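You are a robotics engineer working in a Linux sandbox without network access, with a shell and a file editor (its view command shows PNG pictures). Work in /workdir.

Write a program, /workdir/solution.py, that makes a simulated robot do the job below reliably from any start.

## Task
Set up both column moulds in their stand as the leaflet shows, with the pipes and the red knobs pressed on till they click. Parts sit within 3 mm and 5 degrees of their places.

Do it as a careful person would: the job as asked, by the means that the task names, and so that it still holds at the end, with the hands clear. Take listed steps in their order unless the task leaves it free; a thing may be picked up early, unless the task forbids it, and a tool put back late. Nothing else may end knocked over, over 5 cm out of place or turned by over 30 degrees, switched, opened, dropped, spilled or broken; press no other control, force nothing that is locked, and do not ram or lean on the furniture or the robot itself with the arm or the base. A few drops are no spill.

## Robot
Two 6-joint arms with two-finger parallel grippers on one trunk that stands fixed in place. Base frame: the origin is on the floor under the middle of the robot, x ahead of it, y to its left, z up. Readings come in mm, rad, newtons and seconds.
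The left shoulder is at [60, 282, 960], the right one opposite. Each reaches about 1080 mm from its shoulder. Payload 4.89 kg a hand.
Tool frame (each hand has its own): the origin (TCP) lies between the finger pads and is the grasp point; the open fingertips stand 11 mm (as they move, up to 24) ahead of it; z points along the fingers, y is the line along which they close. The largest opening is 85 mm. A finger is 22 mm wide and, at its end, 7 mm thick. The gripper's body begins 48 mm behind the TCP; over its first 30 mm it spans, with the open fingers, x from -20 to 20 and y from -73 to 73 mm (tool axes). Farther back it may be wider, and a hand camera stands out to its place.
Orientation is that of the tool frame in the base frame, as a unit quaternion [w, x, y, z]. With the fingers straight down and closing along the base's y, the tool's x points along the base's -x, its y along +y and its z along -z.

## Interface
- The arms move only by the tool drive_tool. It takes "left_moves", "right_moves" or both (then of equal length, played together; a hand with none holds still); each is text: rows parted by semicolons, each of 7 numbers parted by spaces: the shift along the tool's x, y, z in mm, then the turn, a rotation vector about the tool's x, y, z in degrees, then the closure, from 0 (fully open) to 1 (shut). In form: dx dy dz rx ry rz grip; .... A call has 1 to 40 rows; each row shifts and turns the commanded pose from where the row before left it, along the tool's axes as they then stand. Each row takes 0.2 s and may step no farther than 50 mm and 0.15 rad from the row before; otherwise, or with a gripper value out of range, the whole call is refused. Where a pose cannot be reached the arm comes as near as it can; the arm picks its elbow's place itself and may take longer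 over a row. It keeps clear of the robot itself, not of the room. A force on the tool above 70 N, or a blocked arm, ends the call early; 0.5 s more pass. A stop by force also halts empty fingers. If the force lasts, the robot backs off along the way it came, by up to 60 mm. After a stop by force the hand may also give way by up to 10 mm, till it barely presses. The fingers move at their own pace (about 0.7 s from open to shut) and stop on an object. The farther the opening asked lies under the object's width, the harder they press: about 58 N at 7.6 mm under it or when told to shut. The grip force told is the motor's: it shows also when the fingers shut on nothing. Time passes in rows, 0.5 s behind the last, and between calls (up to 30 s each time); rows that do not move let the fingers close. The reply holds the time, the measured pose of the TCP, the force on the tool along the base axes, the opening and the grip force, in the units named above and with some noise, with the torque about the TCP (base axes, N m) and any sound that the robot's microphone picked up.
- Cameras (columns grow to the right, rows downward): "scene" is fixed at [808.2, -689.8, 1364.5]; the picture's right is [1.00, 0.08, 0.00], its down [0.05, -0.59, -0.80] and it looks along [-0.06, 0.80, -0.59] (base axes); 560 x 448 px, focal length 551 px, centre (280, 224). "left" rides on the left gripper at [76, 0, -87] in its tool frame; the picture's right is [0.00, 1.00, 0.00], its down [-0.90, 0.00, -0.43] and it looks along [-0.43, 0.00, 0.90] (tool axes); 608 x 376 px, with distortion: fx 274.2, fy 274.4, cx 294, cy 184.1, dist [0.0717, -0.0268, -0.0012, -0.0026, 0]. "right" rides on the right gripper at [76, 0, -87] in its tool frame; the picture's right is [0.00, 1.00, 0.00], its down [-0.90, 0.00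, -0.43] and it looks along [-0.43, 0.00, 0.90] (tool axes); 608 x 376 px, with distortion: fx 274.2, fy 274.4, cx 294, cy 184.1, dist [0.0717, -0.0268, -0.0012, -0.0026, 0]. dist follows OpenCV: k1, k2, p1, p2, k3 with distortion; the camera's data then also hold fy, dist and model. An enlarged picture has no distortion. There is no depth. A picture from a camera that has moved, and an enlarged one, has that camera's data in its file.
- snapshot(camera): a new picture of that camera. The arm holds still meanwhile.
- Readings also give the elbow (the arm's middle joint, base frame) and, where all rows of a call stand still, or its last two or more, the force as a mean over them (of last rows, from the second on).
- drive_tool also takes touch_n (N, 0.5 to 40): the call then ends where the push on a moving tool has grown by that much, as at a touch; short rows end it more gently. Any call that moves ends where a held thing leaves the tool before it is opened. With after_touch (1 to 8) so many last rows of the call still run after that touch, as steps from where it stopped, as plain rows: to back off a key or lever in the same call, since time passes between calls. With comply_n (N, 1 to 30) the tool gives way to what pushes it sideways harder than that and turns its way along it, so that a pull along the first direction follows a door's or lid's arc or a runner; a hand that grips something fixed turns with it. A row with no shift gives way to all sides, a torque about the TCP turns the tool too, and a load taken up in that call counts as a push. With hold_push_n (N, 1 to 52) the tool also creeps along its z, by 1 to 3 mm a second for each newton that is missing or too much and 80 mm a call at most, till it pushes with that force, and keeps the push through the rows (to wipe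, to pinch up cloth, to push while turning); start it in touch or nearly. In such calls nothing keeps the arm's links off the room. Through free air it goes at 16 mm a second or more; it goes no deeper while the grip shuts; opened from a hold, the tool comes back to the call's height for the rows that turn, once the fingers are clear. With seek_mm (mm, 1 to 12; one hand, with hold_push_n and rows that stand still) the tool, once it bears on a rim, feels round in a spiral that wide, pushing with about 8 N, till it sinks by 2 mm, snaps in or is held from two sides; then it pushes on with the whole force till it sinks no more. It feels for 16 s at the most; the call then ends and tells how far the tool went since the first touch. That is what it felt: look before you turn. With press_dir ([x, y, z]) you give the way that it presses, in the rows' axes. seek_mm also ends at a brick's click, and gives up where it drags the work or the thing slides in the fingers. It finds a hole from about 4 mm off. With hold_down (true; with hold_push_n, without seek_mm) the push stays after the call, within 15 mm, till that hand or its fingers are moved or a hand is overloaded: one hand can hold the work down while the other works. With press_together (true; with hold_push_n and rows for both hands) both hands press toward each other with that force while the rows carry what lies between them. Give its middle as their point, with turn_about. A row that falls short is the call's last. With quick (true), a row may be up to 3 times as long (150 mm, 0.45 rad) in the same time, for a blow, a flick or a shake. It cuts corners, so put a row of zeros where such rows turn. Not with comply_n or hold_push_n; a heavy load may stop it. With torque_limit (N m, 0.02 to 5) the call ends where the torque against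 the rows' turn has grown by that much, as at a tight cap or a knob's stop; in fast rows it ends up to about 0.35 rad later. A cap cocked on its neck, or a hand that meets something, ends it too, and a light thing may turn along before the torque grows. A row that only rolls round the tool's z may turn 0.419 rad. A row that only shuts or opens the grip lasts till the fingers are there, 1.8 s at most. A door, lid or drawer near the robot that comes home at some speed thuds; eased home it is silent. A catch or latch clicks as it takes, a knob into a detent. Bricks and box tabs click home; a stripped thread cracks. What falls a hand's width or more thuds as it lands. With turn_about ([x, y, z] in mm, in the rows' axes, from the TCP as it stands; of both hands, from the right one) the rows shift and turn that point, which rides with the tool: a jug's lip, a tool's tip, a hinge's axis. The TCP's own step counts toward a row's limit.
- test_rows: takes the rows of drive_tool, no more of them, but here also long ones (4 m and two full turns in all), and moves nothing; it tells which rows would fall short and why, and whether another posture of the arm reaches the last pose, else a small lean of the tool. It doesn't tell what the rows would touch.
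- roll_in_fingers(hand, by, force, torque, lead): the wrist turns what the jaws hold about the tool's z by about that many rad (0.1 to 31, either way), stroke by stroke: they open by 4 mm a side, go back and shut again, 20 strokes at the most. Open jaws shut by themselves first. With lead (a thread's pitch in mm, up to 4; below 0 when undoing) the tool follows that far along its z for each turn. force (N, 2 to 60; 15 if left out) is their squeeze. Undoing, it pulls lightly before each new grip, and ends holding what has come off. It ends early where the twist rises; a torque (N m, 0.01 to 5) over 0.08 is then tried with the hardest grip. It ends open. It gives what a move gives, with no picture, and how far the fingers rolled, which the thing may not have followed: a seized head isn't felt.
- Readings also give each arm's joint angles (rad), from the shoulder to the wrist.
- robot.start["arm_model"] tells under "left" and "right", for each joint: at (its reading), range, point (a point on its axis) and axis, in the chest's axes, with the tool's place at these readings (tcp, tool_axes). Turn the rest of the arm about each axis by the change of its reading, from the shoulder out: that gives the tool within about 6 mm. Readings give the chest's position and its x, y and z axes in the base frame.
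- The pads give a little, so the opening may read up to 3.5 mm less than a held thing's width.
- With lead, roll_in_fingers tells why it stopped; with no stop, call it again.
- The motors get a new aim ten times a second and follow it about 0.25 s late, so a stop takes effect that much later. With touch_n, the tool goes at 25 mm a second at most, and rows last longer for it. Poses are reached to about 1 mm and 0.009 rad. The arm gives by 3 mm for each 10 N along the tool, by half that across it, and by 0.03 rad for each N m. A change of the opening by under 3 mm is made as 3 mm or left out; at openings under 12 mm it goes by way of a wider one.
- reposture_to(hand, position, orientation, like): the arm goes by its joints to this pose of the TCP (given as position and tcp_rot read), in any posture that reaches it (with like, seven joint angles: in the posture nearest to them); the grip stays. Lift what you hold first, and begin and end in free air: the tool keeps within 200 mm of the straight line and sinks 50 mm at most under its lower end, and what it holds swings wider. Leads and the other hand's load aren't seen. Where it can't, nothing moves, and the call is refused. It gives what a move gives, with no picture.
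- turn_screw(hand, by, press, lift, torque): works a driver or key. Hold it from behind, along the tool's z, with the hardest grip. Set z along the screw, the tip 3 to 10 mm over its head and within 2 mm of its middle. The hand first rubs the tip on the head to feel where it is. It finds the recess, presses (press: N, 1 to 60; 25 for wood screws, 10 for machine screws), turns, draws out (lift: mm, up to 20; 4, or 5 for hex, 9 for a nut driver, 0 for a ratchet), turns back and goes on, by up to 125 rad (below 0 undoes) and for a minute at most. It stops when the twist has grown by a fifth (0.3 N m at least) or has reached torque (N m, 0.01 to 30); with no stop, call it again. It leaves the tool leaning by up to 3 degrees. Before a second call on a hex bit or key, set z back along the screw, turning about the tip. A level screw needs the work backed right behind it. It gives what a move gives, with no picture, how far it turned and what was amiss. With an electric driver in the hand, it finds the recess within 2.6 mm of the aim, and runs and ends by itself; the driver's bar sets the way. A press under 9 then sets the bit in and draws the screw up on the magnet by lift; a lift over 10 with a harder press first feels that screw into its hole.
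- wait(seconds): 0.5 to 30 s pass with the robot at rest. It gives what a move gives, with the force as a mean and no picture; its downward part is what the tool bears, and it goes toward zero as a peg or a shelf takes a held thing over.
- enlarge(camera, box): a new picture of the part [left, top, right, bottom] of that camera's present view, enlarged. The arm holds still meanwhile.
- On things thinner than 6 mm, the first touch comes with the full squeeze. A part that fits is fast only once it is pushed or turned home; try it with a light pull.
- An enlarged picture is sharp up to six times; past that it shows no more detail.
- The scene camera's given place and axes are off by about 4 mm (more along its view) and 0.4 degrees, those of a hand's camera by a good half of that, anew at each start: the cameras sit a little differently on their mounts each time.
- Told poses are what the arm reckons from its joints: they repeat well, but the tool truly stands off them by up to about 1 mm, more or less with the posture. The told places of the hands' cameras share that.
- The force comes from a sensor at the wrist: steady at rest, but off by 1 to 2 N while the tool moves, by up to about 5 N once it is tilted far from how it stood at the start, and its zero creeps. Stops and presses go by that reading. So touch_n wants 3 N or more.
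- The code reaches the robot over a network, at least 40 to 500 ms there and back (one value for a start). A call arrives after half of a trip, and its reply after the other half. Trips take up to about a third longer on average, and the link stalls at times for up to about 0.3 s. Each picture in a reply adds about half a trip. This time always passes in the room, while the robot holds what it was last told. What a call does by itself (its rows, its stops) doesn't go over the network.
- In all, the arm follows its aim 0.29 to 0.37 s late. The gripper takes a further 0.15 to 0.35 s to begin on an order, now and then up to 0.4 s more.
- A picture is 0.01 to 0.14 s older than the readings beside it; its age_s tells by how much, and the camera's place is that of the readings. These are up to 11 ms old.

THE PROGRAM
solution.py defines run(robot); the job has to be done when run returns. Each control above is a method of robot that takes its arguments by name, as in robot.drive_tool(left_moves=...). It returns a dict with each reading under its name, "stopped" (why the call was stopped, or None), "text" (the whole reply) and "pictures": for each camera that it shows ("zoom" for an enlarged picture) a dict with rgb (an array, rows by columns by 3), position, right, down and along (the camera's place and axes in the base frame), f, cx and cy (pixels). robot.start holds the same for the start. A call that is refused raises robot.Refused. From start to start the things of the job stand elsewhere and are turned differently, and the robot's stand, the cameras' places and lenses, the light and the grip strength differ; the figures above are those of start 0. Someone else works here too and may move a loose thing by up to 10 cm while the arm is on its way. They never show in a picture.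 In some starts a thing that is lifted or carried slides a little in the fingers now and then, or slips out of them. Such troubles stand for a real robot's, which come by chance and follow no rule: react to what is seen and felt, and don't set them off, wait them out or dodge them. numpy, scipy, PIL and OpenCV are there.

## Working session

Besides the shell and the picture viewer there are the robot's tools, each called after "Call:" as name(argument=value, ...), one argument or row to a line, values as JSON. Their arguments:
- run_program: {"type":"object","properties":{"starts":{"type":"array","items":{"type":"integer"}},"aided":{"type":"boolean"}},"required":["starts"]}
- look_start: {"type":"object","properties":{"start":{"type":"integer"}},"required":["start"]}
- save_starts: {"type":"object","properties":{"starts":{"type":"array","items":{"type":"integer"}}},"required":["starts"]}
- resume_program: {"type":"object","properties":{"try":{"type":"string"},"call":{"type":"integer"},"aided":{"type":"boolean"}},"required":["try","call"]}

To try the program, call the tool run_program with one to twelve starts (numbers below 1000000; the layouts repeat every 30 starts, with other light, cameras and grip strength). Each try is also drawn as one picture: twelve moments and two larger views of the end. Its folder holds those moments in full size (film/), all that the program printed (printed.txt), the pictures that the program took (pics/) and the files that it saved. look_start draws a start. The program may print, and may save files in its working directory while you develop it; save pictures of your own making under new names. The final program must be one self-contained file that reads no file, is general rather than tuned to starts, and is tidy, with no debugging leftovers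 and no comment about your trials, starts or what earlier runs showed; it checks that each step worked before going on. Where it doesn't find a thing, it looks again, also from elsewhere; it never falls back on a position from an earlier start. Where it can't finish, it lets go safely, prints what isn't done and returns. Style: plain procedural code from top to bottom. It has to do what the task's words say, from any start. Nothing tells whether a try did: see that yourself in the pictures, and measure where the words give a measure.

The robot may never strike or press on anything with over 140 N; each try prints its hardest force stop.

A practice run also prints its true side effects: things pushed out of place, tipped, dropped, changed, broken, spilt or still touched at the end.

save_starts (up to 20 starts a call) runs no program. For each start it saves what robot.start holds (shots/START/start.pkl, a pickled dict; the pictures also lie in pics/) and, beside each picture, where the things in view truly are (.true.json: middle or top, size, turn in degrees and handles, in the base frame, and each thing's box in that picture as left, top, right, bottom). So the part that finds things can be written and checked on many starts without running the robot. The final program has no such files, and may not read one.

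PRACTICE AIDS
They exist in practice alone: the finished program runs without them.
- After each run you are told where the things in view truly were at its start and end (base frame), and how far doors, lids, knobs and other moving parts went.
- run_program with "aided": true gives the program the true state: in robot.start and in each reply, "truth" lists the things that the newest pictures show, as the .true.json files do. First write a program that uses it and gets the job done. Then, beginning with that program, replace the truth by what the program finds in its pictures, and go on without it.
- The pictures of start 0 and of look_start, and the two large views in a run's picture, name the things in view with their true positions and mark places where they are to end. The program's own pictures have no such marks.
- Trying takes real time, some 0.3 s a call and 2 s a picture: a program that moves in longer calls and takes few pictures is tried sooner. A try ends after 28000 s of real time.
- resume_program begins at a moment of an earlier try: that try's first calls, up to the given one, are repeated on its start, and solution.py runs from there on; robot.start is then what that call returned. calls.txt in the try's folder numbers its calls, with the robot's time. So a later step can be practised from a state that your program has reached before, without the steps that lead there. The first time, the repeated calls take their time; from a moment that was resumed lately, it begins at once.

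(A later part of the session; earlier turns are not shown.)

View /workdir/tmp/a.png

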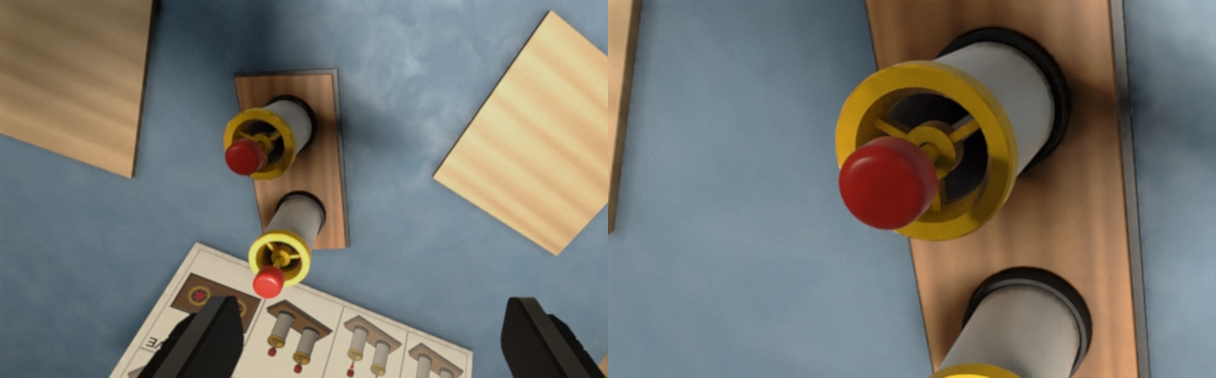

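```bash
cd /workdir; wc -l src/*.py; cat src/a_head.py src/b_motion.py
```

```text
  190 src/a_head.py
  110 src/b_motion.py
  565 src/c_vision.py
  241 src/d_plan.py
  640 src/e_job.py
   67 src/x_collect.py
  178 src/z_dbg.py
   17 src/z_flip.py
   21 src/z_stack.py
 2029 total
"""Set up two pull-through column moulds: cups, pipes, rods, lids and knobs, in that order.

Lengths are in mm, in the base frame. A pose is a pair (position, rotation matrix). A part's frame
has its origin in the middle of its foot and z along its axis, as it stands in the finished mould.
"""
import itertools

import cv2
import numpy as np
from scipy.optimize import least_squares
from scipy.spatial import cKDTree
from scipy.spatial.transform import Rotation

UP = np.array([0.0, 0.0, 1.0])
HANDS = ("left", "right")
OTHER = {"left": "right", "right": "left"}
SIDE = {"left": 1.0, "right": -1.0}

# The robot: arm lengths, the hand camera in the tool frame, the fingertips' lead by opening.
UPPER_ARM, FOREARM, WRIST_ASIDE, WRIST_LINK, WRIST_TO_TCP = 425.0, 392.0, 135.0, 100.0, 242.0
CAMERA_AT = np.array([76.0, 0.0, -87.0])
CAMERA_AXES = Rotation.from_euler("y", 25.5, degrees=True).as_matrix()[[1, 0, 2]] * [[1], [-1], [1]]
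AIM = np.array([-np.sin(np.radians(13)), 0.0, np.cos(np.radians(13))])
TRUNK_FRONT, TRUNK_HALF_WIDTH, ROLL_LIMIT, PARK_HEIGHT = 150.0, 330.0, 168.0, 1130.0
FULL_OPENING, PALM_LEAD = 85.0, -51.0
TIP_LEAD = ([0, 25, 40, 55, 70, 85], [24.2, 23.8, 22.6, 20.3, 16.6, 11.3])

# The things. A profile runs up the outside as (radius, height). A ring is an edge on an end face:
# (radius, height, how steeply it must be seen, below 0 from underneath). A core is a cylinder
# (radius, from, to) that lies within the part's outside.
ORDER = ("cup", "pipe", "rod", "lid", "knob")
PROFILE = {
    "cup": [(0, 0), (27.2, 0), (29, 1.8), (29, 25), (0, 25)],
    "pipe": [(0, 0), (25, 0), (25, 110), (0, 110)],
    "rod": [(0, 0), (21, 0), (21, 4), (3, 4), (3, 154), (2.2, 155), (0, 155)],
    "lid": [(0, 0), (21, 0), (22, 1.5), (22, 7), (28, 7), (28, 17), (27.2, 18), (0, 18)],
    "knob": [(0, 0), (7.8, 0), (12, 5), (11.9, 18.2), (10.7, 20.8), (8.5, 22), (0, 22)],
}
RINGS = {
    "cup": [(26.9, 25, 0.25), (25.3, 4, 0.25), (27.2, 0, -0.25)],
    "pipe": [(23, 110, 0.25), (23, 0, -0.25)],
    "rod": [],
    "lid": [(21.4, 18, 0.25), (8.5, 11.8, 0.6), (3.7, 11.8, 0.6), (18, 0, -0.25), (8.5, 1, -0.25), (6, 1, -0.25)],
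    "knob": [(12, 5, -1.5), (7.8, 0, -0.6), (5, 0, -0.25), (3.2, 2.2, -1.2)],
}
CORES = {"cup": [(29, 1, 25)], "pipe": [(25, 0, 110)], "rod": [(21, 0, 4), (3, 4, 154)],
         "lid": [(21, 0, 7), (28, 7, 17)], "knob": [(7.8, 0, 5), (11.8, 5, 18.5)]}
RADIUS = {kind: max(r for r, _ in PROFILE[kind]) for kind in ORDER}
LENGTH = {kind: max(h for _, h in PROFILE[kind]) for kind in ORDER}
# In the mould: the height of a part's foot over the stand's top, and how deep it goes into what takes it.
SEAT = {"cup": -12.0, "pipe": -8.0, "rod": -8.0, "lid": 95.0, "knob": 135.0}
TAKEN_BY = {"cup": (), "pipe": ("cup",), "rod": ("pipe",), "lid": ("pipe", "rod"), "knob": ("rod", "lid")}
ENTRY = {"cup": 12.0, "pipe": 21.0, "rod": 110.0, "lid": 7.0, "knob": 12.0}
# In the hand: the width between the pads, and grips as (height on the axis, the fingertips' reach past it).
WIDTH = {"cup": 58.0, "pipe": 50.0, "rod": 6.0, "lid": 56.0, "knob": 24.0}
GRIPS = {"cup": [(19, 4.5), (21, 2), (12.5, 4)], "pipe": [(80, 14), (93, 14), (93, 5), (66, 10)],
         "rod": [(140, 12), (140, 5), (80, 10), (80, 4), (45, 8), (110, 3), (25, 4)], "lid": [(12, 6), (12, 3), (14, 1), (0.5, 11)],
         "knob": [(12, 7), (12, 3.5), (13, 0.5), (10.5, 1)]}
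# Heights over the stand's top at which a dropped part may lodge.
LEDGES = {"cup": (4,), "pipe": (8,), "rod": (6, 102), "lid": (6, 100), "knob": (4, 111, 135)}
STAND_TOP, STAND_HALF, HOLE_APART, HOLE_RADIUS = 20.0, (100.0, 50.0), 104.0, 29.8
BOARD, BOARD_HALF = 9.0, 100.0
LEAFLET_HALF, LEAFLET_SLOPE, LEAFLET_DEPTH = (153.0, 210.0), 60.0, 193.0
NOMINAL_TABLE = 740.0
APPROACH, PUT_HOVER = 45.0, 46.0
CLICKING, PRESS_FORCES = ("pipe", "knob"), (15, 24, 32, 39, 45, 51)
PRESS_OPENING = {"cup": 49.0, "pipe": FULL_OPENING, "lid": 42.0, "knob": 3.0}
SURE = {"cup": 0.5, "pipe": 0.42, "rod": 0.55, "lid": 0.5, "knob": 0.5}
SAMPLES, MOST_TRIES = 14, 14
RANDOM = np.random.default_rng(0)

state = {}


# ---------------------------------------------------------------- geometry

def unit(v):
    return v / (np.linalg.norm(v, axis=-1, keepdims=True) + 1e-12)


def turn(rotvec):
    return Rotation.from_rotvec(rotvec).as_matrix()


def spin(degrees):
    return turn(UP * np.radians(degrees))


def rotvec(R):
    return Rotation.from_matrix(R).as_rotvec()


def angle(a, b):
    return np.degrees(np.arccos(np.clip(unit(a) @ unit(b), -1, 1)))


def swing(a, b):
    """The smallest rotation that takes direction a to direction b."""
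    axis = np.cross(unit(a), unit(b))
    if np.linalg.norm(axis) < 1e-9:
        axis = np.cross(a, [0.0, 1.0, 0.0] if abs(unit(a)[1]) < 0.9 else UP)
    return turn(unit(axis) * np.radians(angle(a, b)))


def ramp(x, low, high):
    return np.clip((x - low) / (high - low), 0, 1)


def circle(radius, count):
    angles = np.linspace(0, 2 * np.pi, count, endpoint=False)
    return radius * np.stack([np.cos(angles), np.sin(angles), 0 * angles], 1)


def fingers_down(yaw=0.0, tilt=0.0):
    """Tool orientation; a positive tilt lifts the camera's side."""
    return spin(yaw) @ np.diag([-1.0, 1.0, -1.0]) @ turn([0, np.radians(tilt), 0])


def level(v):
    return np.asarray(v) * [1.0, 1.0, 0.0]


def apart(a, b):
    return np.linalg.norm(level(a - b), axis=-1)


def to_base(pose, points):
    return pose[0] + np.asarray(points) @ pose[1].T


def to_local(pose, points):
    return (points - pose[0]) @ pose[1]


def chained(outer, inner):
    return to_base(outer, inner[0]), outer[1] @ inner[1]


def inverse(pose):
    return -pose[0] @ pose[1], pose[1].T


def relative(outer, pose):
    return chained(inverse(outer), pose)


def heading_of(v):
    return np.degrees(np.arctan2(v[1], v[0]))


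def at_height(pose, height):
    return level(pose[0]) + height * UP, pose[1]


def shifted(pose, by):
    return pose[0] + by, pose[1]


def between(a, b, share):
    return a[0] + share * (b[0] - a[0]), turn(share * rotvec(b[1] @ a[1].T)) @ a[1]


def steps_between(a, b, step, step_turn):
    count = max(np.linalg.norm(b[0] - a[0]) / step, np.linalg.norm(rotvec(b[1] @ a[1].T)) / step_turn, 1)
    count = int(np.ceil(count))
    return [between(a, b, (k + 1) / count) for k in range(count)]


def tip_lead(opening):
    return float(np.interp(opening, *TIP_LEAD))


def gripper_boxes(opening):
    """Low and high corners of the hand's boxes in the tool frame: eight for the fingers, then four for the body."""
    y, tip = opening / 2, tip_lead(opening)
    halves = [((-11, y, tip - 38), (11, y + 7.5, tip)), ((-11, y, tip - 42), (11, y + 13, tip - 6)),
              ((-18, y * 0.6 + 5, -70), (18, y + 33, tip - 42)), ((-20, 0, -95), (20, y * 0.2 + 63, -55))]
    boxes = []
    for low, high in halves:
        boxes += [(low, high), ((low[0], -high[1], low[2]), (high[0], -low[1], high[2]))]
    boxes += [((-20, -42, -100), (20, 42, -48)), ((-39, -39, -240), (39, 39, -100)),
              ((-55, -19, -120), (-30, 19, -80)), ((38, -16, -126), (101, 16, -81))]
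    return np.array(boxes, float)


def corners(boxes):
    return np.stack([np.stack([boxes[:, i, 0], boxes[:, j, 1], boxes[:, k, 2]], -1)
                     for i in (0, 1) for j in (0, 1) for k in (0, 1)], 1)


# ---------------------------------------------------------------- moving

def tool(hand):
    w, x, y, z = state["reading"][hand + "_tcp_rot"]
    return np.array(state["reading"][hand + "_position"], float), Rotation.from_quat([x, y, z, w]).as_matrix()


def opening(hand):
    return float(state["reading"][hand + "_opening"])


def note(reply):
    """Keep a reply's readings and any click that was heard."""
    if "left_position" in reply:
        state["reading"] = reply
    sounds = [line for line in reply["text"].split("\n") if line.startswith("heard")]
    state["clicks"] += sum("snap" in line or "click" in line for line in sounds)
    return reply


def rows_for(hand, path, step, step_turn, pause=2):
    """Rows that lead through the path's poses, with still rows after each of them."""
    closure = np.clip(1 - state["asked"][hand] / FULL_OPENING, 0, 1)
    rows, last = [], state["aim"][hand]
    for goal in path:
        for pose in steps_between(last, goal, step, step_turn) + [goal] * pause:
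            move = [*to_local(last, pose[0]), *np.degrees(rotvec(last[1].T @ pose[1])), closure]
            rows.append(" ".join(f"{value:.4f}" for value in move))
            last = pose
    return rows


def drive(hand, path, step=42.0, **options):
    """Move through the poses of a path. Returns None on arrival, else why the hand stopped."""
    rows = rows_for(hand, path, step, 0.14)
    for first in range(0, len(rows), 40):
        reply = note(state["robot"].drive_tool(**{hand + "_moves": ";".join(rows[first:first + 40])}, **options))
        if reply["stopped"]:
            break
    goal, now = path[-1], tool(hand)
    short = np.linalg.norm(now[0] - goal[0]) > 3 or np.linalg.norm(rotvec(now[1] @ goal[1].T)) > 0.02
    if reply["stopped"] or short:
        state["aim"][hand] = now
        return reply["stopped"] or "fell short"
    state["aim"][hand] = between(goal, now, 0.25)
    return None


def settle(hand, goal):
    """Move to a pose near by as exactly as the arm can. False if something was in the way."""
    for _ in range(3):
        if drive(hand, [goal], step=3, touch_n=6) not in (None, "fell short"):
            return False
        if np.linalg.norm(tool(hand)[0] - goal[0]) < 0.7:
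            break
        state["aim"][hand] = tool(hand)[0], state["aim"][hand][1]
    return True


def rise(hand, height):
    for _ in range(3):
        if tool(hand)[0][2] < height - 5:
            drive(hand, [at_height(state["aim"][hand], height)])


def stand_still(hand, count, **options):
    row = rows_for(hand, [state["aim"][hand]], 42.0, 0.14)[0]
    return note(state["robot"].drive_tool(**{hand + "_moves": ";".join([row] * count)}, **options))["stopped"]


def set_opening(hand, width):
    width = float(np.clip(width, 0, FULL_OPENING))
    if width != state["asked"][hand]:
        state["asked"][hand] = width
        stand_still(hand, 1)


def reaches(hand, path):
    """Ask the robot whether the arm can follow a path."""
    rows = rows_for(hand, path, 1000.0, 1.0, 0)
    try:
        return not note(state["robot"].test_rows(**{hand + "_moves": ";".join(rows)})).get(hand + " hand would fall short")
    except state["robot"].Refused:
        return False


def posture(hand, pose):
    """The arm's links as spheres (centre, radius) and its wrist's roll in degrees; None out of reach."""
    base, z = state["shoulder"][hand], pose[1][:, 2]
    wrist = pose[0] - WRIST_TO_TCP * z
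    out = apart(wrist, base)
    if out < WRIST_ASIDE + 60:
        return None
    ahead = spin(SIDE[hand] * np.degrees(np.arcsin(WRIST_ASIDE / out))) @ unit(level(wrist - base))
    across = np.cross(UP, ahead)
    link = unit(np.cross(z, across))
    knee = wrist - WRIST_LINK * link
    forward, rise = (knee - base) @ ahead, knee[2] - base[2]
    span = np.hypot(forward, rise)
    if not 190 < span < UPPER_ARM + FOREARM - 8 or abs(z @ across) > 0.9:
        return None
    lift = np.arctan2(rise, forward) + np.arccos((UPPER_ARM ** 2 + span ** 2 - FOREARM ** 2) / (2 * UPPER_ARM * span))
    elbow = base + UPPER_ARM * (np.cos(lift) * ahead + np.sin(lift) * UP)
    joint = knee + SIDE[hand] * WRIST_ASIDE * across
    spheres = [(*(wrist + 60 * z), 45), (*wrist, 62), (*knee, 62), (*joint, 62)]
    spheres += [(*(joint + share * (elbow - joint)), 52) for share in (0.2, 0.4, 0.6, 0.8, 1.0)]
    roll = np.degrees(np.arctan2(pose[1][:, 1] @ link, -pose[1][:, 0] @ link))
    return np.array(spheres), roll
```

```bash
cd /workdir; cat src/e_job.py
```

```text
# ---------------------------------------------------------------- going and looking

def travel(hand, goal, held=None):
    """Go to a pose round all that is on the map. False if there is no way or the hand stopped on it."""
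    path = route(hand, state["aim"][hand], goal, opening(hand), obstacles(), held)
    if path is None or not reaches(hand, path):
        return False
    stopped = drive(hand, path, 26.0 if held else 42.0)
    if stopped == "fell short" and np.linalg.norm(tool(hand)[0] - goal[0]) < 10:
        stopped = drive(hand, [goal])
    return stopped is None


def parking(hand):
    return np.array([420.0, SIDE[hand] * 520, PARK_HEIGHT]), fingers_down()


def park(hand):
    if np.linalg.norm(tool(hand)[0] - parking(hand)[0]) > 30 and not travel(hand, parking(hand)):
        rise(hand, PARK_HEIGHT)
        drive(hand, [parking(hand)])


def hands_for(point):
    return sorted(HANDS, key=lambda hand: apart(point, state["shoulder"][hand]))


def views_of(hands, target, distance, asides, radii, yaw=0.0, tilt=0.0, pans=(0,), covers=()):
    """Enlarged views of a target, so many mm wide round it, from places side by side."""
    for hand in hands:
        for poses, _ in zip(viewpoints(hand, target, distance, asides, yaw, tilt, covers), range(6)):
            park(OTHER[hand])
            set_opening(hand, FULL_OPENING)
            views = []
            for pose in sorted(poses, key=lambda pose: apart(pose[0], tool(hand)[0])):
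                if not travel(hand, pose):
                    break
                views += [look(hand, target + pan * pose[1][:, 1], radius) for radius in radii for pan in pans]
            else:
                return views
    return []


def remember(kind, found, views):
    """Put newly seen parts on the map, in place of those that are no longer where they were."""
    old = [pose for pose in state["loose"][kind] if not any(overlapping(kind, pose, new) for new in found)]
    old.sort(key=lambda pose: sum(in_sight(view, middle_of(kind, pose)[None])[0] for view in views))
    state["loose"][kind] = (found + old)[:2 - sum(other == kind for other, _ in state["fitted"])]


def cells(views, kind, height, middle, half, cell, clearance):
    """The points of a level plane that look like a kind of surface for so many mm all round."""
    like, eyes, corner = ground_map(views, kind, height, middle, half, cell)
    inner = cv2.distanceTransform(((like > 0.5) & (eyes > 0.5)).astype(np.uint8), cv2.DIST_L2, 3) * cell > clearance
    rows, columns = np.nonzero(inner)
    return corner + cell * np.stack([columns, rows, 0 * rows], 1)


def overview(middle):
    """High views of the table round a point, from both hands."""
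    views = []
    for hand in HANDS:
        own = []
        for ahead, aside in ((-80, 270), (180, 270), (180, 70), (-80, 70)):
            target = middle + [ahead, SIDE[hand] * aside, 0]
            own += views_of([hand], target, 540, [0], [205], pans=(200, -200))
        if own and hand not in state["judged"]:
            state["cast"][hand] = colour_cast(own)
            state["judged"].add(hand)
        views += own
    return views


def touch(hands, point, width, cloud, yaws=range(0, 360, 15)):
    """Lower the fingertips, or the palm of the wide open hand, gently onto a point. Returns the hand if it touched."""
    goal = point + (PALM_LEAD if width == FULL_OPENING else tip_lead(width)) * UP
    clear = point[2] + tip_lead(width) + 40
    for hand in hands:
        poses = [(goal, fingers_down(yaw)) for yaw in yaws]
        poses = [pose for pose in poses if not any(blocked(hand, shifted(pose, up * UP), width, cloud, 2.0) for up in (4, 30))]
        for pose in sorted(poses, key=lambda pose: angle(pose[1][:, 0], tool(hand)[1][:, 0]))[:4]:
            park(OTHER[hand])
            if travel(hand, at_height(pose, clear)):
                set_opening(hand, width)
                if settle(hand, shifted(pose, 16 * UP)) and drive(hand, [shifted(pose, -10 * UP)], step=1.2, touch_n=5):
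                    return hand
                rise(hand, clear + 10)
                return None
    return None


def find_things():
    """Put the stand, the leaflet and the parts on the map. Returns the views that show them."""
    scene = state["robot"].start["pictures"]["scene"]
    middle = scene["position"] + np.asarray(scene["along"]) * (NOMINAL_TABLE - scene["position"][2]) / scene["along"][2]
    views = []
    for shift in ([0, 0, 0], [200, 0, 0], [0, 250, 0], [0, -250, 0]):
        views += overview(np.clip(middle + shift, [360, -250, 0], [750, 250, 2000]))
        state["stand"] = find_stand(views, middle, 600)
        if state["stand"] is not None:
            break
    else:
        return []
    state["leaflet"] = None
    state["leaflet"] = find_leaflet(views) or find_leaflet(views + overview(state["stand"][0] + [120, 0, 0]))
    for kind in ORDER:
        remember(kind, find_parts(kind, views, state["stand"][0], 640), views)
    return views


def gauge(views):
    """Learn the table's height by touching the stand, then how the cameras sit. False if the stand has moved."""
    hand = touch(hands_for(state["stand"][0]), state["stand"][0], 3.0, obstacles())
    if hand is None:
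        return False
    state["stand"] = at_height(state["stand"], tool(hand)[0][2] - tip_lead(3.0))
    state["table"] = state["stand"][0][2] - STAND_TOP
    rise(hand, tool(hand)[0][2] + 60)
    agreed = True
    for hand in HANDS[::-1]:
        near = views_of([hand], state["stand"][0], 330, [-110, 110], [105])
        for yaw, tilt in ((-70, -5), (0, 25), (70, -5)):
            near += views_of([hand], state["stand"][0], 200, [0], [90], yaw, tilt)
        agreed &= calibrate(hand, [view for view in views if view["hand"] == hand], near)
    return agreed


def get_bearings():
    """Map the table and calibrate on the stand; begin anew if the two don't agree."""
    for _ in range(4):
        state.update(table=NOMINAL_TABLE, mount={hand: np.zeros(6) for hand in HANDS})
        views = find_things()
        if not views:
            return False
        if gauge(views):
            break
    state["mat"] = cells(views, "mat", state["table"], state["stand"][0], 480, 10, 40)
    pipes = [middle_of("pipe", pipe) for pipe in state["loose"]["pipe"]]
    state["pipe board"] = find_board(views, np.mean(pipes, 0)) if pipes else None
    return True


def floors_near(kind, point):
    """The heights at which a part may have come to rest round a point."""
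    ledges = LEDGES[kind] if apart(point, state["stand"][0]) < 220 else ()
    return [state["table"] + BOARD / 2] + [state["stand"][0][2] + ledge for ledge in ledges]


def survey(kind, target, aslant):
    """Look closely round a point, bring the map up to date, and return the parts of a kind seen there."""
    close = {"rod": 110, "pipe": 85}.get(kind, RADIUS[kind] + 25)
    yaw, tilt = RANDOM.uniform([-70, -20], [70, 0]) * aslant
    covers = [cover for cover in fitted_parts() if apart(cover[1][0], target) > 36]
    views = views_of(hands_for(target), target, 340, [-90, 90], [135, close], yaw, tilt, covers=covers)
    wanted = []
    if views:
        for other in ORDER[ORDER.index(kind):]:
            found = find_parts(other, views, target, 220, floors_near(kind, target) if other == kind else None)
            remember(other, found, views)
            wanted += [pose for pose in found if other == kind and any(pose is known for known in state["loose"][kind])]
        state["boards"] = cells(views, "wood", state["table"] + BOARD, target, 110, 4, 0) - 1.0 * UP
    return wanted


def examine(kind, part):
    """A part's pose as close views show it now, or None if it is not near where the map has it."""
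    for _ in range(3):
        target = middle_of(kind, part)
        found = survey(kind, target, state["setbacks"] % 2) or survey(kind, target, True)
        if not found:
            return None
        part = min(found, key=lambda pose: apart(middle_of(kind, pose), target))
        if np.linalg.norm(middle_of(kind, part) - target) < 22:
            break
    return part


def search_table(kind):
    """Look all over the table, outward from where such a part was last known, till one turns up."""
    last = middle_of(kind, state["loose"][kind][0]) if state["loose"][kind] else state["stand"][0]
    spots = [np.array([x, y, state["table"]]) for x in range(280, 1000, 200) for y in range(-520, 700, 240)]
    for spot in [state["stand"][0] + 50 * UP] + sorted(spots, key=lambda spot: apart(spot, last))[:18]:
        views = views_of(hands_for(spot), spot, 440, [-100, 100], [170], RANDOM.uniform(-45, 45))
        if views and any(examine(kind, part) for part in find_parts(kind, views, spot, 280, floors_near(kind, spot))):
            return True
    return False


def track_stand(views, covers):
    """Bring the stand's pose up to date; False if it is not near where it was."""
    pose, support = fit("stand", state["stand"], views, freedom([3, 3, 0.3], [0, 0, 1.5]), 5, covers)
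    if support > 0.4:
        state["stand"] = pose
    return support > 0.4


def refind_stand(hands):
    for distance in (440, 560):
        views = views_of(hands, state["stand"][0], distance, [-90, 90], [0.4 * distance])
        pose = find_stand(views, state["stand"][0], 220) if views else None
        if pose is not None:
            flipped = pose[1][:, 0] @ state["stand"][1][:, 0] < 0
            state["stand"] = at_height((pose[0], pose[1] @ spin(180 * flipped)), state["stand"][0][2])
            return True
    return False


def track_part(kind, column, views, covers, play):
    spread = freedom([play, play, 0.3], [0.5, 0.5, 0.1])
    pose, support = fit(kind, fitted(kind, column), views, spread, 3, fitted_parts((kind, column)) + covers)
    if support > 0.5:
        state["fitted"][kind, column] = relative(state["stand"], pose)
    return support > 0.5


def is_seated(hand, kind, column):
    """Look whether a part sits in its place in a mould, and note it on the map either way."""
    state["fitted"][kind, column] = relative(state["stand"], seat(kind, column))
    for yaw in (0, 60, -60):
        top = seat(kind, column)[0] + (LENGTH[kind] - 10) * UP
        views = views_of([hand, OTHER[hand]], top, 270, [-90, 90], [140, 55], yaw)
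        if not views or not track_stand(views[::2], fitted_parts()):
            refind_stand([hand, OTHER[hand]])
            continue
        close, covers = views[1::2], fitted_parts((kind, column))
        pose, support = fit(kind, seat(kind, column), close, freedom([2, 2, 3], [3, 3, 0.1]), 6, covers)
        off = middle_of(kind, pose) - middle_of(kind, seat(kind, column))
        if kind in ("cup", "lid") and turned_over(kind, pose, close, covers)[0] > merit(kind, pose, close, covers):
            continue
        if support > 0.4 and np.hypot(*off[:2]) < 3.5 and abs(off[2]) < 3 and angle(pose[1][:, 2], UP) < 4:
            state["fitted"][kind, column] = relative(state["stand"], pose)
            if kind == "lid":
                track_part("rod", column, close, [], 2.0)
            return True
    del state["fitted"][kind, column]
    return False


# ---------------------------------------------------------------- handling

def choose(kind, part, goals, hover, slack):
    """The best plan for a part that the arm can really follow."""
    failed = []
    for plan in plans(kind, part, goals, hover, slack):
        if sum(put is plan["put"] for put in failed) >= 4:
            continue
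        hand, grasp, cloud = plan["hand"], plan["grasp"], obstacles(part, slack)
        before = shifted(grasp, -APPROACH * grasp[1][:, 2])
        there = route(hand, state["aim"][hand], before, plan["width"], obstacles())
        onward = route(hand, grasp, shifted(plan["put"], hover * UP), WIDTH[kind], cloud, (kind, plan["held"]))
        park(OTHER[hand])
        if there and onward and reaches(hand, there + [grasp] + onward + [plan["put"]]):
            return plan
        failed.append(plan["put"])
        if len(failed) == 20:
            break
    return None


def holding(hand, kind):
    return WIDTH[kind] - min(4.5, WIDTH[kind] / 2) < opening(hand) < WIDTH[kind] + 3


def back_off(hand, width):
    """Open the fingers and lift them clear of what they held."""
    set_opening(hand, width)
    rise(hand, tool(hand)[0][2] + 70)


def pick(plan):
    hand, kind, part, grasp = plan["hand"], plan["kind"], plan["part"], plan["grasp"]
    before = shifted(grasp, -APPROACH * grasp[1][:, 2])
    if not travel(hand, before):
        set_opening(hand, plan["width"])
        if not travel(hand, before):
            return False
    view = look(hand, middle_of(kind, part), RADIUS[kind] + LENGTH[kind] / 3 + 20)
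    seen, support = fit(kind, part, [view], freedom([3, 3, 0.4], [0.3, 0.3, 0.3]), 6)
    shift = level(seen[0] - part[0])
    if (support < 0.5 and merit(kind, seen, [view]) < SURE[kind] - 0.1) or np.linalg.norm(shift) > 7:
        return False
    set_opening(hand, plan["width"])
    grasp = shifted(grasp, shift)
    drive(hand, [shifted(grasp, -back * grasp[1][:, 2]) for back in (APPROACH - 5, 0)], step=2, touch_n=6)
    if np.linalg.norm(tool(hand)[0] - grasp[0]) < 3.5:
        set_opening(hand, WIDTH[kind] - 9)
        if holding(hand, kind):
            plan["held"] = relative(tool(hand), chained(grasp, plan["held"]))
            plan["held"][0][1] -= to_base(plan["held"], GRIPS[kind][0][0] * UP)[1]
            state["loose"][kind] = [pose for pose in state["loose"][kind] if pose is not part]
            return True
    back_off(hand, plan["width"])
    return False


def lose(plan):
    """Note that the part is no longer in the hand, but somewhere below it."""
    hand, kind = plan["hand"], plan["kind"]
    below = resting(kind, middle_of(kind, chained(tool(hand), plan["held"])), UP, state["table"])
    state["loose"][kind].insert(0, below)
    print(f"A {kind} slipped out of the {hand} hand.")
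    back_off(hand, plan["release"])
    return below


def carry(plan):
    """Bring the held part to hover over where it is to be put."""
    hand, kind = plan["hand"], plan["kind"]
    goal = shifted(plan["put"], plan["hover"] * UP)
    for _ in range(2):
        arrived = travel(hand, goal, (kind, plan["held"]))
        if arrived or not holding(hand, kind):
            break
    return arrived and holding(hand, kind)


def measure_held(plan):
    """See how the part lies in the fingers now; it may have slid down or swung between the pads."""
    hand, kind = plan["hand"], plan["kind"]
    now, low_part = tool(hand), to_base(plan["held"], min(LENGTH[kind] / 2, 40) * UP)
    views = [look(hand, to_base(now, low_part), RADIUS[kind] + min(LENGTH[kind] / 4, 20) + 8)]
    spread = freedom([3, 1.2, 4], [0.7, 4, 0.7], now[1])
    for swings in ((0,), (12, -12, 25, -25)):
        fits = []
        for degrees in swings:
            pose = chained((now[0], now[1] @ turn([0, np.radians(degrees), 0])), plan["held"])
            for slide in range(0, min(int(LENGTH[kind] / 2), 45), 8):
                seen = fit(kind, shifted(pose, -slide * UP), views, spread * (2 if degrees else 1), 5)[0]
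                fits.append((merit(kind, seen, views) - 0.03 * (slide > 0), seen))
        value, seen = max(fits, key=lambda found: found[0])
        if value > SURE[kind]:
            plan["held"] = relative(now, seen)
            return True
    return False


def upright_at(plan, foot):
    """The tool's pose in which the held part stands upright with its foot at a point."""
    rotation = tool(plan["hand"])[1]
    rotation = swing(rotation @ plan["held"][1][:, 2], UP) @ rotation
    return foot - rotation @ plan["held"][0], rotation


def way_in(kind, column):
    """The points that a part's foot passes, from just over the opening down to a little under its seat."""
    centre = hole(column)
    for under in TAKEN_BY[kind][:1]:
        centre = to_base(fitted(under, column), LENGTH[under] * UP)
    bottom = level(centre) + seat(kind, column)[0][2] * UP
    points = [bottom + (ENTRY[kind] + 5) * UP, bottom - 3 * UP]
    if kind == "lid":
        tip = to_base(fitted("rod", column), LENGTH["rod"] * UP)
        points = [tip + 5 * UP, tip - 14 * UP] + points
    return points


def insert(plan, column):
    """Lower the held part into its mould, after a look at both. True once it is in and let go."""
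    hand, kind, heard = plan["hand"], plan["kind"], state["clicks"]
    for attempt, nudge in enumerate(((0, 0), (0, 0), (1.2, 0), (-1.2, 0), (0, 1.2), (0, -1.2))):
        if not carry(plan):
            return False
        wide, close = look(hand, state["stand"][0], 120), look(hand, way_in(kind, column)[0], RADIUS[kind] + 18)
        measure_held(plan)
        covers = [(kind, chained(tool(hand), plan["held"]))]
        seen = [track_stand([wide, close], covers + fitted_parts())]
        seen += [track_part(under, column, [close], covers, 0.8) for under in TAKEN_BY[kind]]
        if not any(seen[1:] if attempt and TAKEN_BY[kind] else seen):
            return False
        aside = level(tool(hand)[1][:, 1])
        path = [upright_at(plan, foot + nudge[0] * np.cross(aside, UP) + nudge[1] * aside) for foot in way_in(kind, column)]
        plan["put"] = shifted(path[-1], 3 * UP)
        above = [at_height(path[0], max(tool(hand)[0][2], path[0][0][2] + 8)), shifted(path[0], 8 * UP)]
        if not drive(hand, above, step=4, touch_n=6) and settle(hand, path[0]):
            drive(hand, path[1:], step=1.5, touch_n=4)
        if not holding(hand, kind):
            return False
        if state["clicks"] > heard or tool(hand)[0][2] - plan["put"][0][2] < min(ENTRY[kind] / 2, 12):
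            back_off(hand, plan["release"])
            return True
        rise(hand, plan["put"][0][2] + plan["hover"])
    return False


def put_down(plan):
    """Carry the held part over its spot on the mat and set it down there. False if it didn't get there."""
    hand, kind = plan["hand"], plan["kind"]
    if not carry(plan):
        return False
    spot = chained(plan["put"], plan["held"])
    if measure_held(plan) and spot[1][2, 2] > 0.99:
        plan["put"] = upright_at(plan, spot[0])
        drive(hand, [at_height(plan["put"], max(tool(hand)[0][2], plan["put"][0][2] + 12))], step=4, touch_n=6)
    lower(plan)
    return True


def lower(plan):
    """Lower the held part till it rests on something, and let it go."""
    hand, kind = plan["hand"], plan["kind"]
    drop = lowest(kind, chained(tool(hand), plan["held"])) - state["table"] + 8
    drive(hand, [shifted(state["aim"][hand], -drop * UP)], step=1.5, touch_n=4)
    state["loose"][kind].insert(0, chained(tool(hand), plan["held"]))
    back_off(hand, plan["release"])


def give_up(plan):
    """Get a part that could not be placed out of the hand: onto free mat, or else straight down."""
    hand, kind = plan["hand"], plan["kind"]
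    puts = (put for goals in resting_goals(kind, tool(hand)[0])
            for put in put_plans(hand, kind, plan["held"], goals, PUT_HOVER, obstacles()))
    for (plan["put"], plan["release"]), _ in zip(puts, range(6)):
        plan["hover"] = PUT_HOVER
        if put_down(plan):
            return
        if not holding(hand, kind):
            lose(plan)
            return
    lower(plan)


def press(hand, kind, column, forces):
    """Push a part home from above, harder each time, till a click is heard."""
    heard, cloud = state["clicks"], obstacles()
    top = level(way_in(kind, column)[-1]) + (seat(kind, column)[0][2] + LENGTH[kind]) * UP
    state["fitted"][kind, column] = relative(state["stand"], seat(kind, column))
    if hand := touch([hand, OTHER[hand]], top, PRESS_OPENING[kind], cloud):
        for force in forces:
            if state["clicks"] > heard or stand_still(hand, 8, hold_push_n=force, hold_down=True):
                break
        state["aim"][hand] = tool(hand)[0], state["aim"][hand][1]
        rise(hand, top[2] + 75)
    del state["fitted"][kind, column]


def roll_clear(kind, part):
    """Roll a lying part under the fingertips, a little way off what it rests against."""
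    if kind == "rod" or abs(part[1][2, 2]) > 0.4:
        return False
    _, low, high = CORES[kind][-1]
    middle, cloud = to_base(part, (low + high) / 2 * UP), obstacles(part)
    walls, across = cKDTree(cloud[cloud[:, 2] > lowest(kind, part) + 5]), unit(np.cross(part[1][:, 2], UP))
    away = max((across, -across), key=lambda way: walls.query(middle + 30 * way)[0])
    for behind in (7, 0):
        top = middle + RADIUS[kind] * UP - behind * away
        if hand := touch(hands_for(top), top, 3.0, cloud, heading_of(away) + np.array([0, 180, 15, -15, 165, 195])):
            drive(hand, [shifted(state["aim"][hand], 2 * (behind + 8) * away)], step=2, hold_push_n=4)
            state["aim"][hand] = tool(hand)
            rise(hand, top[2] + 90)
            return True
    return False


def shoves(kind, part):
    """Free strokes of the shut fingers' side against a part, as (promise, hand, first pose, last pose)."""
    middle, cloud, around = middle_of(kind, part), obstacles(part), obstacles()
    walls = cKDTree(cloud[cloud[:, 2] > lowest(kind, part) + 5])
    for away in circle(1.0, 36):
        room = walls.query(middle + np.outer(np.arange(60), away))[0]
        if room.min() < min(room[0], RADIUS[kind]) - 1:
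            continue
        for hand, side, tilt in itertools.product(HANDS, (90, -90), np.radians([0, 30, 45, 55])):
            rotation = turn(np.cross(away, UP) * tilt) @ fingers_down(heading_of(away) + side)
            tip = level(middle - (RADIUS[kind] + 16) * away) + (lowest(kind, part) + 4 + 9 * np.sin(tilt)) * UP
            first, length = (tip - tip_lead(3.0) * rotation[:, 2], rotation), 0
            if not any(blocked(hand, shifted(first, -back * rotation[:, 2]), 3.0, around, 1.0) for back in (0, 20, APPROACH)):
                while length < 66 and not blocked(hand, shifted(first, (length + 3) * away), 3.0, cloud, 1.0):
                    length += 3
                if length > 18 and room[length - 9] > room[0] - 3:
                    yield room[length - 9] - room[0] + 0.1 * length, hand, first, shifted(first, length * away)


def shove_clear(kind, part):
    """Give a part a short push, so that it rolls out of a corner that no grip can reach into."""
    for _, hand, first, last in sorted(shoves(kind, part), key=lambda shove: -shove[0])[:8]:
        before = shifted(first, -APPROACH * first[1][:, 2])
        park(OTHER[hand])
        set_opening(hand, 3.0)
        if travel(hand, before):
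            if not drive(hand, [first], step=2, touch_n=5):
                drive(hand, [last], step=18)
            drive(hand, [first, before], step=10)
            return True
    return False


def way_to_mat(kind, part, slack):
    return next(filter(None, (choose(kind, part, goals, PUT_HOVER, slack) for goals in resting_goals(kind, part[0]))), None)


def plan_for(kind, part, column):
    """A part's way: into the mould if a grip allows it, else onto the mat to be gripped anew."""
    for slack in (0.0, 5.0):
        if plan := choose(kind, part, [seat(kind, column)], hover_height(kind), slack):
            return dict(plan, direct=True)
        if plan := way_to_mat(kind, part, slack):
            return dict(plan, direct=False)
    return None


def next_plan(kind, column):
    """Look at the loose parts of a kind till one has a plan. Failing that, free one or search for one."""
    stuck = None
    for part in sorted(state["loose"][kind], key=lambda part: ease(kind, part, column)):
        if part := examine(kind, part):
            if plan := plan_for(kind, part, column):
                return plan
            stuck = part
    freed = stuck and (roll_clear(kind, stuck) or shove_clear(kind, stuck))
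    if not freed and not search_table(kind):
        state["setbacks"] += 3
    return None


def ease(kind, part, column):
    return next(plans(kind, part, [seat(kind, column)], hover_height(kind), 0.0), {"cost": 99.0})["cost"]


def secure(hand, kind, column, heard):
    """Press home a part that has been put in, and see that it is seated; if not, it counts as loose again."""
    for again in (False, True):
        if kind in CLICKING and state["clicks"] == heard:
            press(hand, kind, column, PRESS_FORCES)
        elif again and kind != "rod":
            press(hand, kind, column, PRESS_FORCES[:1])
        seated, clicked = is_seated(hand, kind, column), state["clicks"] > heard
        if seated and (clicked or kind not in CLICKING):
            return
        state["fitted"].pop((kind, column), None)
    if seated or (clicked and kind in CLICKING):
        state["fitted"][kind, column] = relative(state["stand"], seat(kind, column))
        state["doubts"].append(f"the {kind} of mould {column + 1} " + ("did not click" if seated else "was not seen in place"))
    else:
        state["loose"][kind].insert(0, seat(kind, column))


def recover(plan, column, heard):
    """After a part was dropped or would not go in: free the hand and see what is in the moulds now."""
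    hand, kind = plan["hand"], plan["kind"]
    if holding(hand, kind):
        give_up(plan)
        refind_stand(hands_for(state["stand"][0]))
        if kind == "pipe" and not is_seated(hand, "cup", column):
            state["loose"]["cup"].append(seat("cup", column))
        return
    below = lose(plan)
    column = min(lacking(kind), key=lambda column: apart(below[0], hole(column)))
    if apart(below[0], hole(column)) < 90 and (state["clicks"] > heard or is_seated(hand, kind, column)):
        state["loose"][kind] = [pose for pose in state["loose"][kind] if pose is not below]
        state["fitted"].pop((kind, column), None)
        secure(hand, kind, column, heard)


def fit_one(kind, column):
    """One try at getting a part into a mould, or a step toward that."""
    plan = next_plan(kind, column)
    if plan is None or not pick(plan):
        state["setbacks"] += 1
        return
    heard, state["setbacks"] = state["clicks"], 0
    if plan["direct"] and insert(plan, column):
        secure(plan["hand"], kind, column, heard)
    elif plan["direct"] or not put_down(plan):
        recover(plan, column, heard)


def teeters(pipe):
    """Whether a pipe lies along the very edge of its board, from where it could roll away."""
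    if state["pipe board"] is None:
        return False
    middle, axis = to_local(state["pipe board"], middle_of("pipe", pipe)), pipe[1][:, 2] @ state["pipe board"][1]
    along_edge = (abs(abs(middle) - BOARD_HALF) < 11) & (abs(axis) < 0.6)
    on_board = abs(middle[:2]).max() < BOARD_HALF + 11 and middle[2] > RADIUS["pipe"] - 6
    return on_board and abs(axis[2]) < 0.07 and along_edge[:2].any()


def steady_pipes():
    """Stand a teetering pipe up on the mat before the work begins beside it."""
    for pipe in list(state["loose"]["pipe"]):
        examine("pipe", pipe)
    for _ in range(3):
        pipe = next(filter(teeters, state["loose"]["pipe"]), None)
        pipe = pipe and examine("pipe", pipe)
        plan = pipe and teeters(pipe) and way_to_mat("pipe", pipe, 0.0)
        if plan and pick(plan) and not put_down(plan):
            if holding(plan["hand"], "pipe"):
                give_up(plan)
            else:
                lose(plan)


def build():
    """Fit the parts in the leaflet's order, till none lacks or many tries have brought nothing."""
    most, tries = 0, 0
    while (kind := next(filter(lacking, ORDER), None)) and state["setbacks"] < 8 and tries < MOST_TRIES:
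        fit_one(kind, lacking(kind)[0])
        most, tries = (most + 1, 0) if len(state["fitted"]) > most else (most, tries + 1)


def let_go(hand):
    """Set down whatever a hand still holds, straight below it."""
    state["aim"][hand] = tool(hand)
    if opening(hand) > state["asked"][hand] + 2:
        drive(hand, [at_height(tool(hand), state["table"] + 25)], step=2, touch_n=4)
        back_off(hand, opening(hand) + 12)


def run(robot):
    state.update(robot=robot, reading=robot.start, clicks=0, table=NOMINAL_TABLE, stand=None, leaflet=None, fitted={},
                 loose={kind: [] for kind in ORDER}, boards=np.zeros((0, 3)), judged=set(), doubts=[], setbacks=0)
    state["turns"] = {(around, slant): fingers_down(around, slant) for around in range(0, 360, 15) for slant in range(-180, 180, 5)}
    for key in ("aim", "asked", "cast", "shoulder"):
        state[key] = {}
    for hand in HANDS:
        state["aim"][hand], state["asked"][hand], state["cast"][hand] = tool(hand), FULL_OPENING, 0.0
        state["shoulder"][hand] = np.add(robot.start["chest position"], robot.start["arm_model"][hand]["point"][0])

    try:
        for hand in HANDS:
            rise(hand, PARK_HEIGHT)
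        for hand in HANDS:
            park(hand)
        if get_bearings():
            steady_pipes()
            build()
    except robot.Refused as refusal:
        print("The robot refused a call:", refusal)
    for hand in HANDS:
        let_go(hand)
        park(hand)

    undone = [f"{kind} of mould {column + 1}" for kind in ORDER for column in (0, 1) if (kind, column) not in state["fitted"]]
    if undone:
        print("Not done:", ", ".join(undone))
    elif state["doubts"]:
        print("All parts are in, but", " and ".join(state["doubts"]))
    else:
        print("Both moulds are set up.")
```

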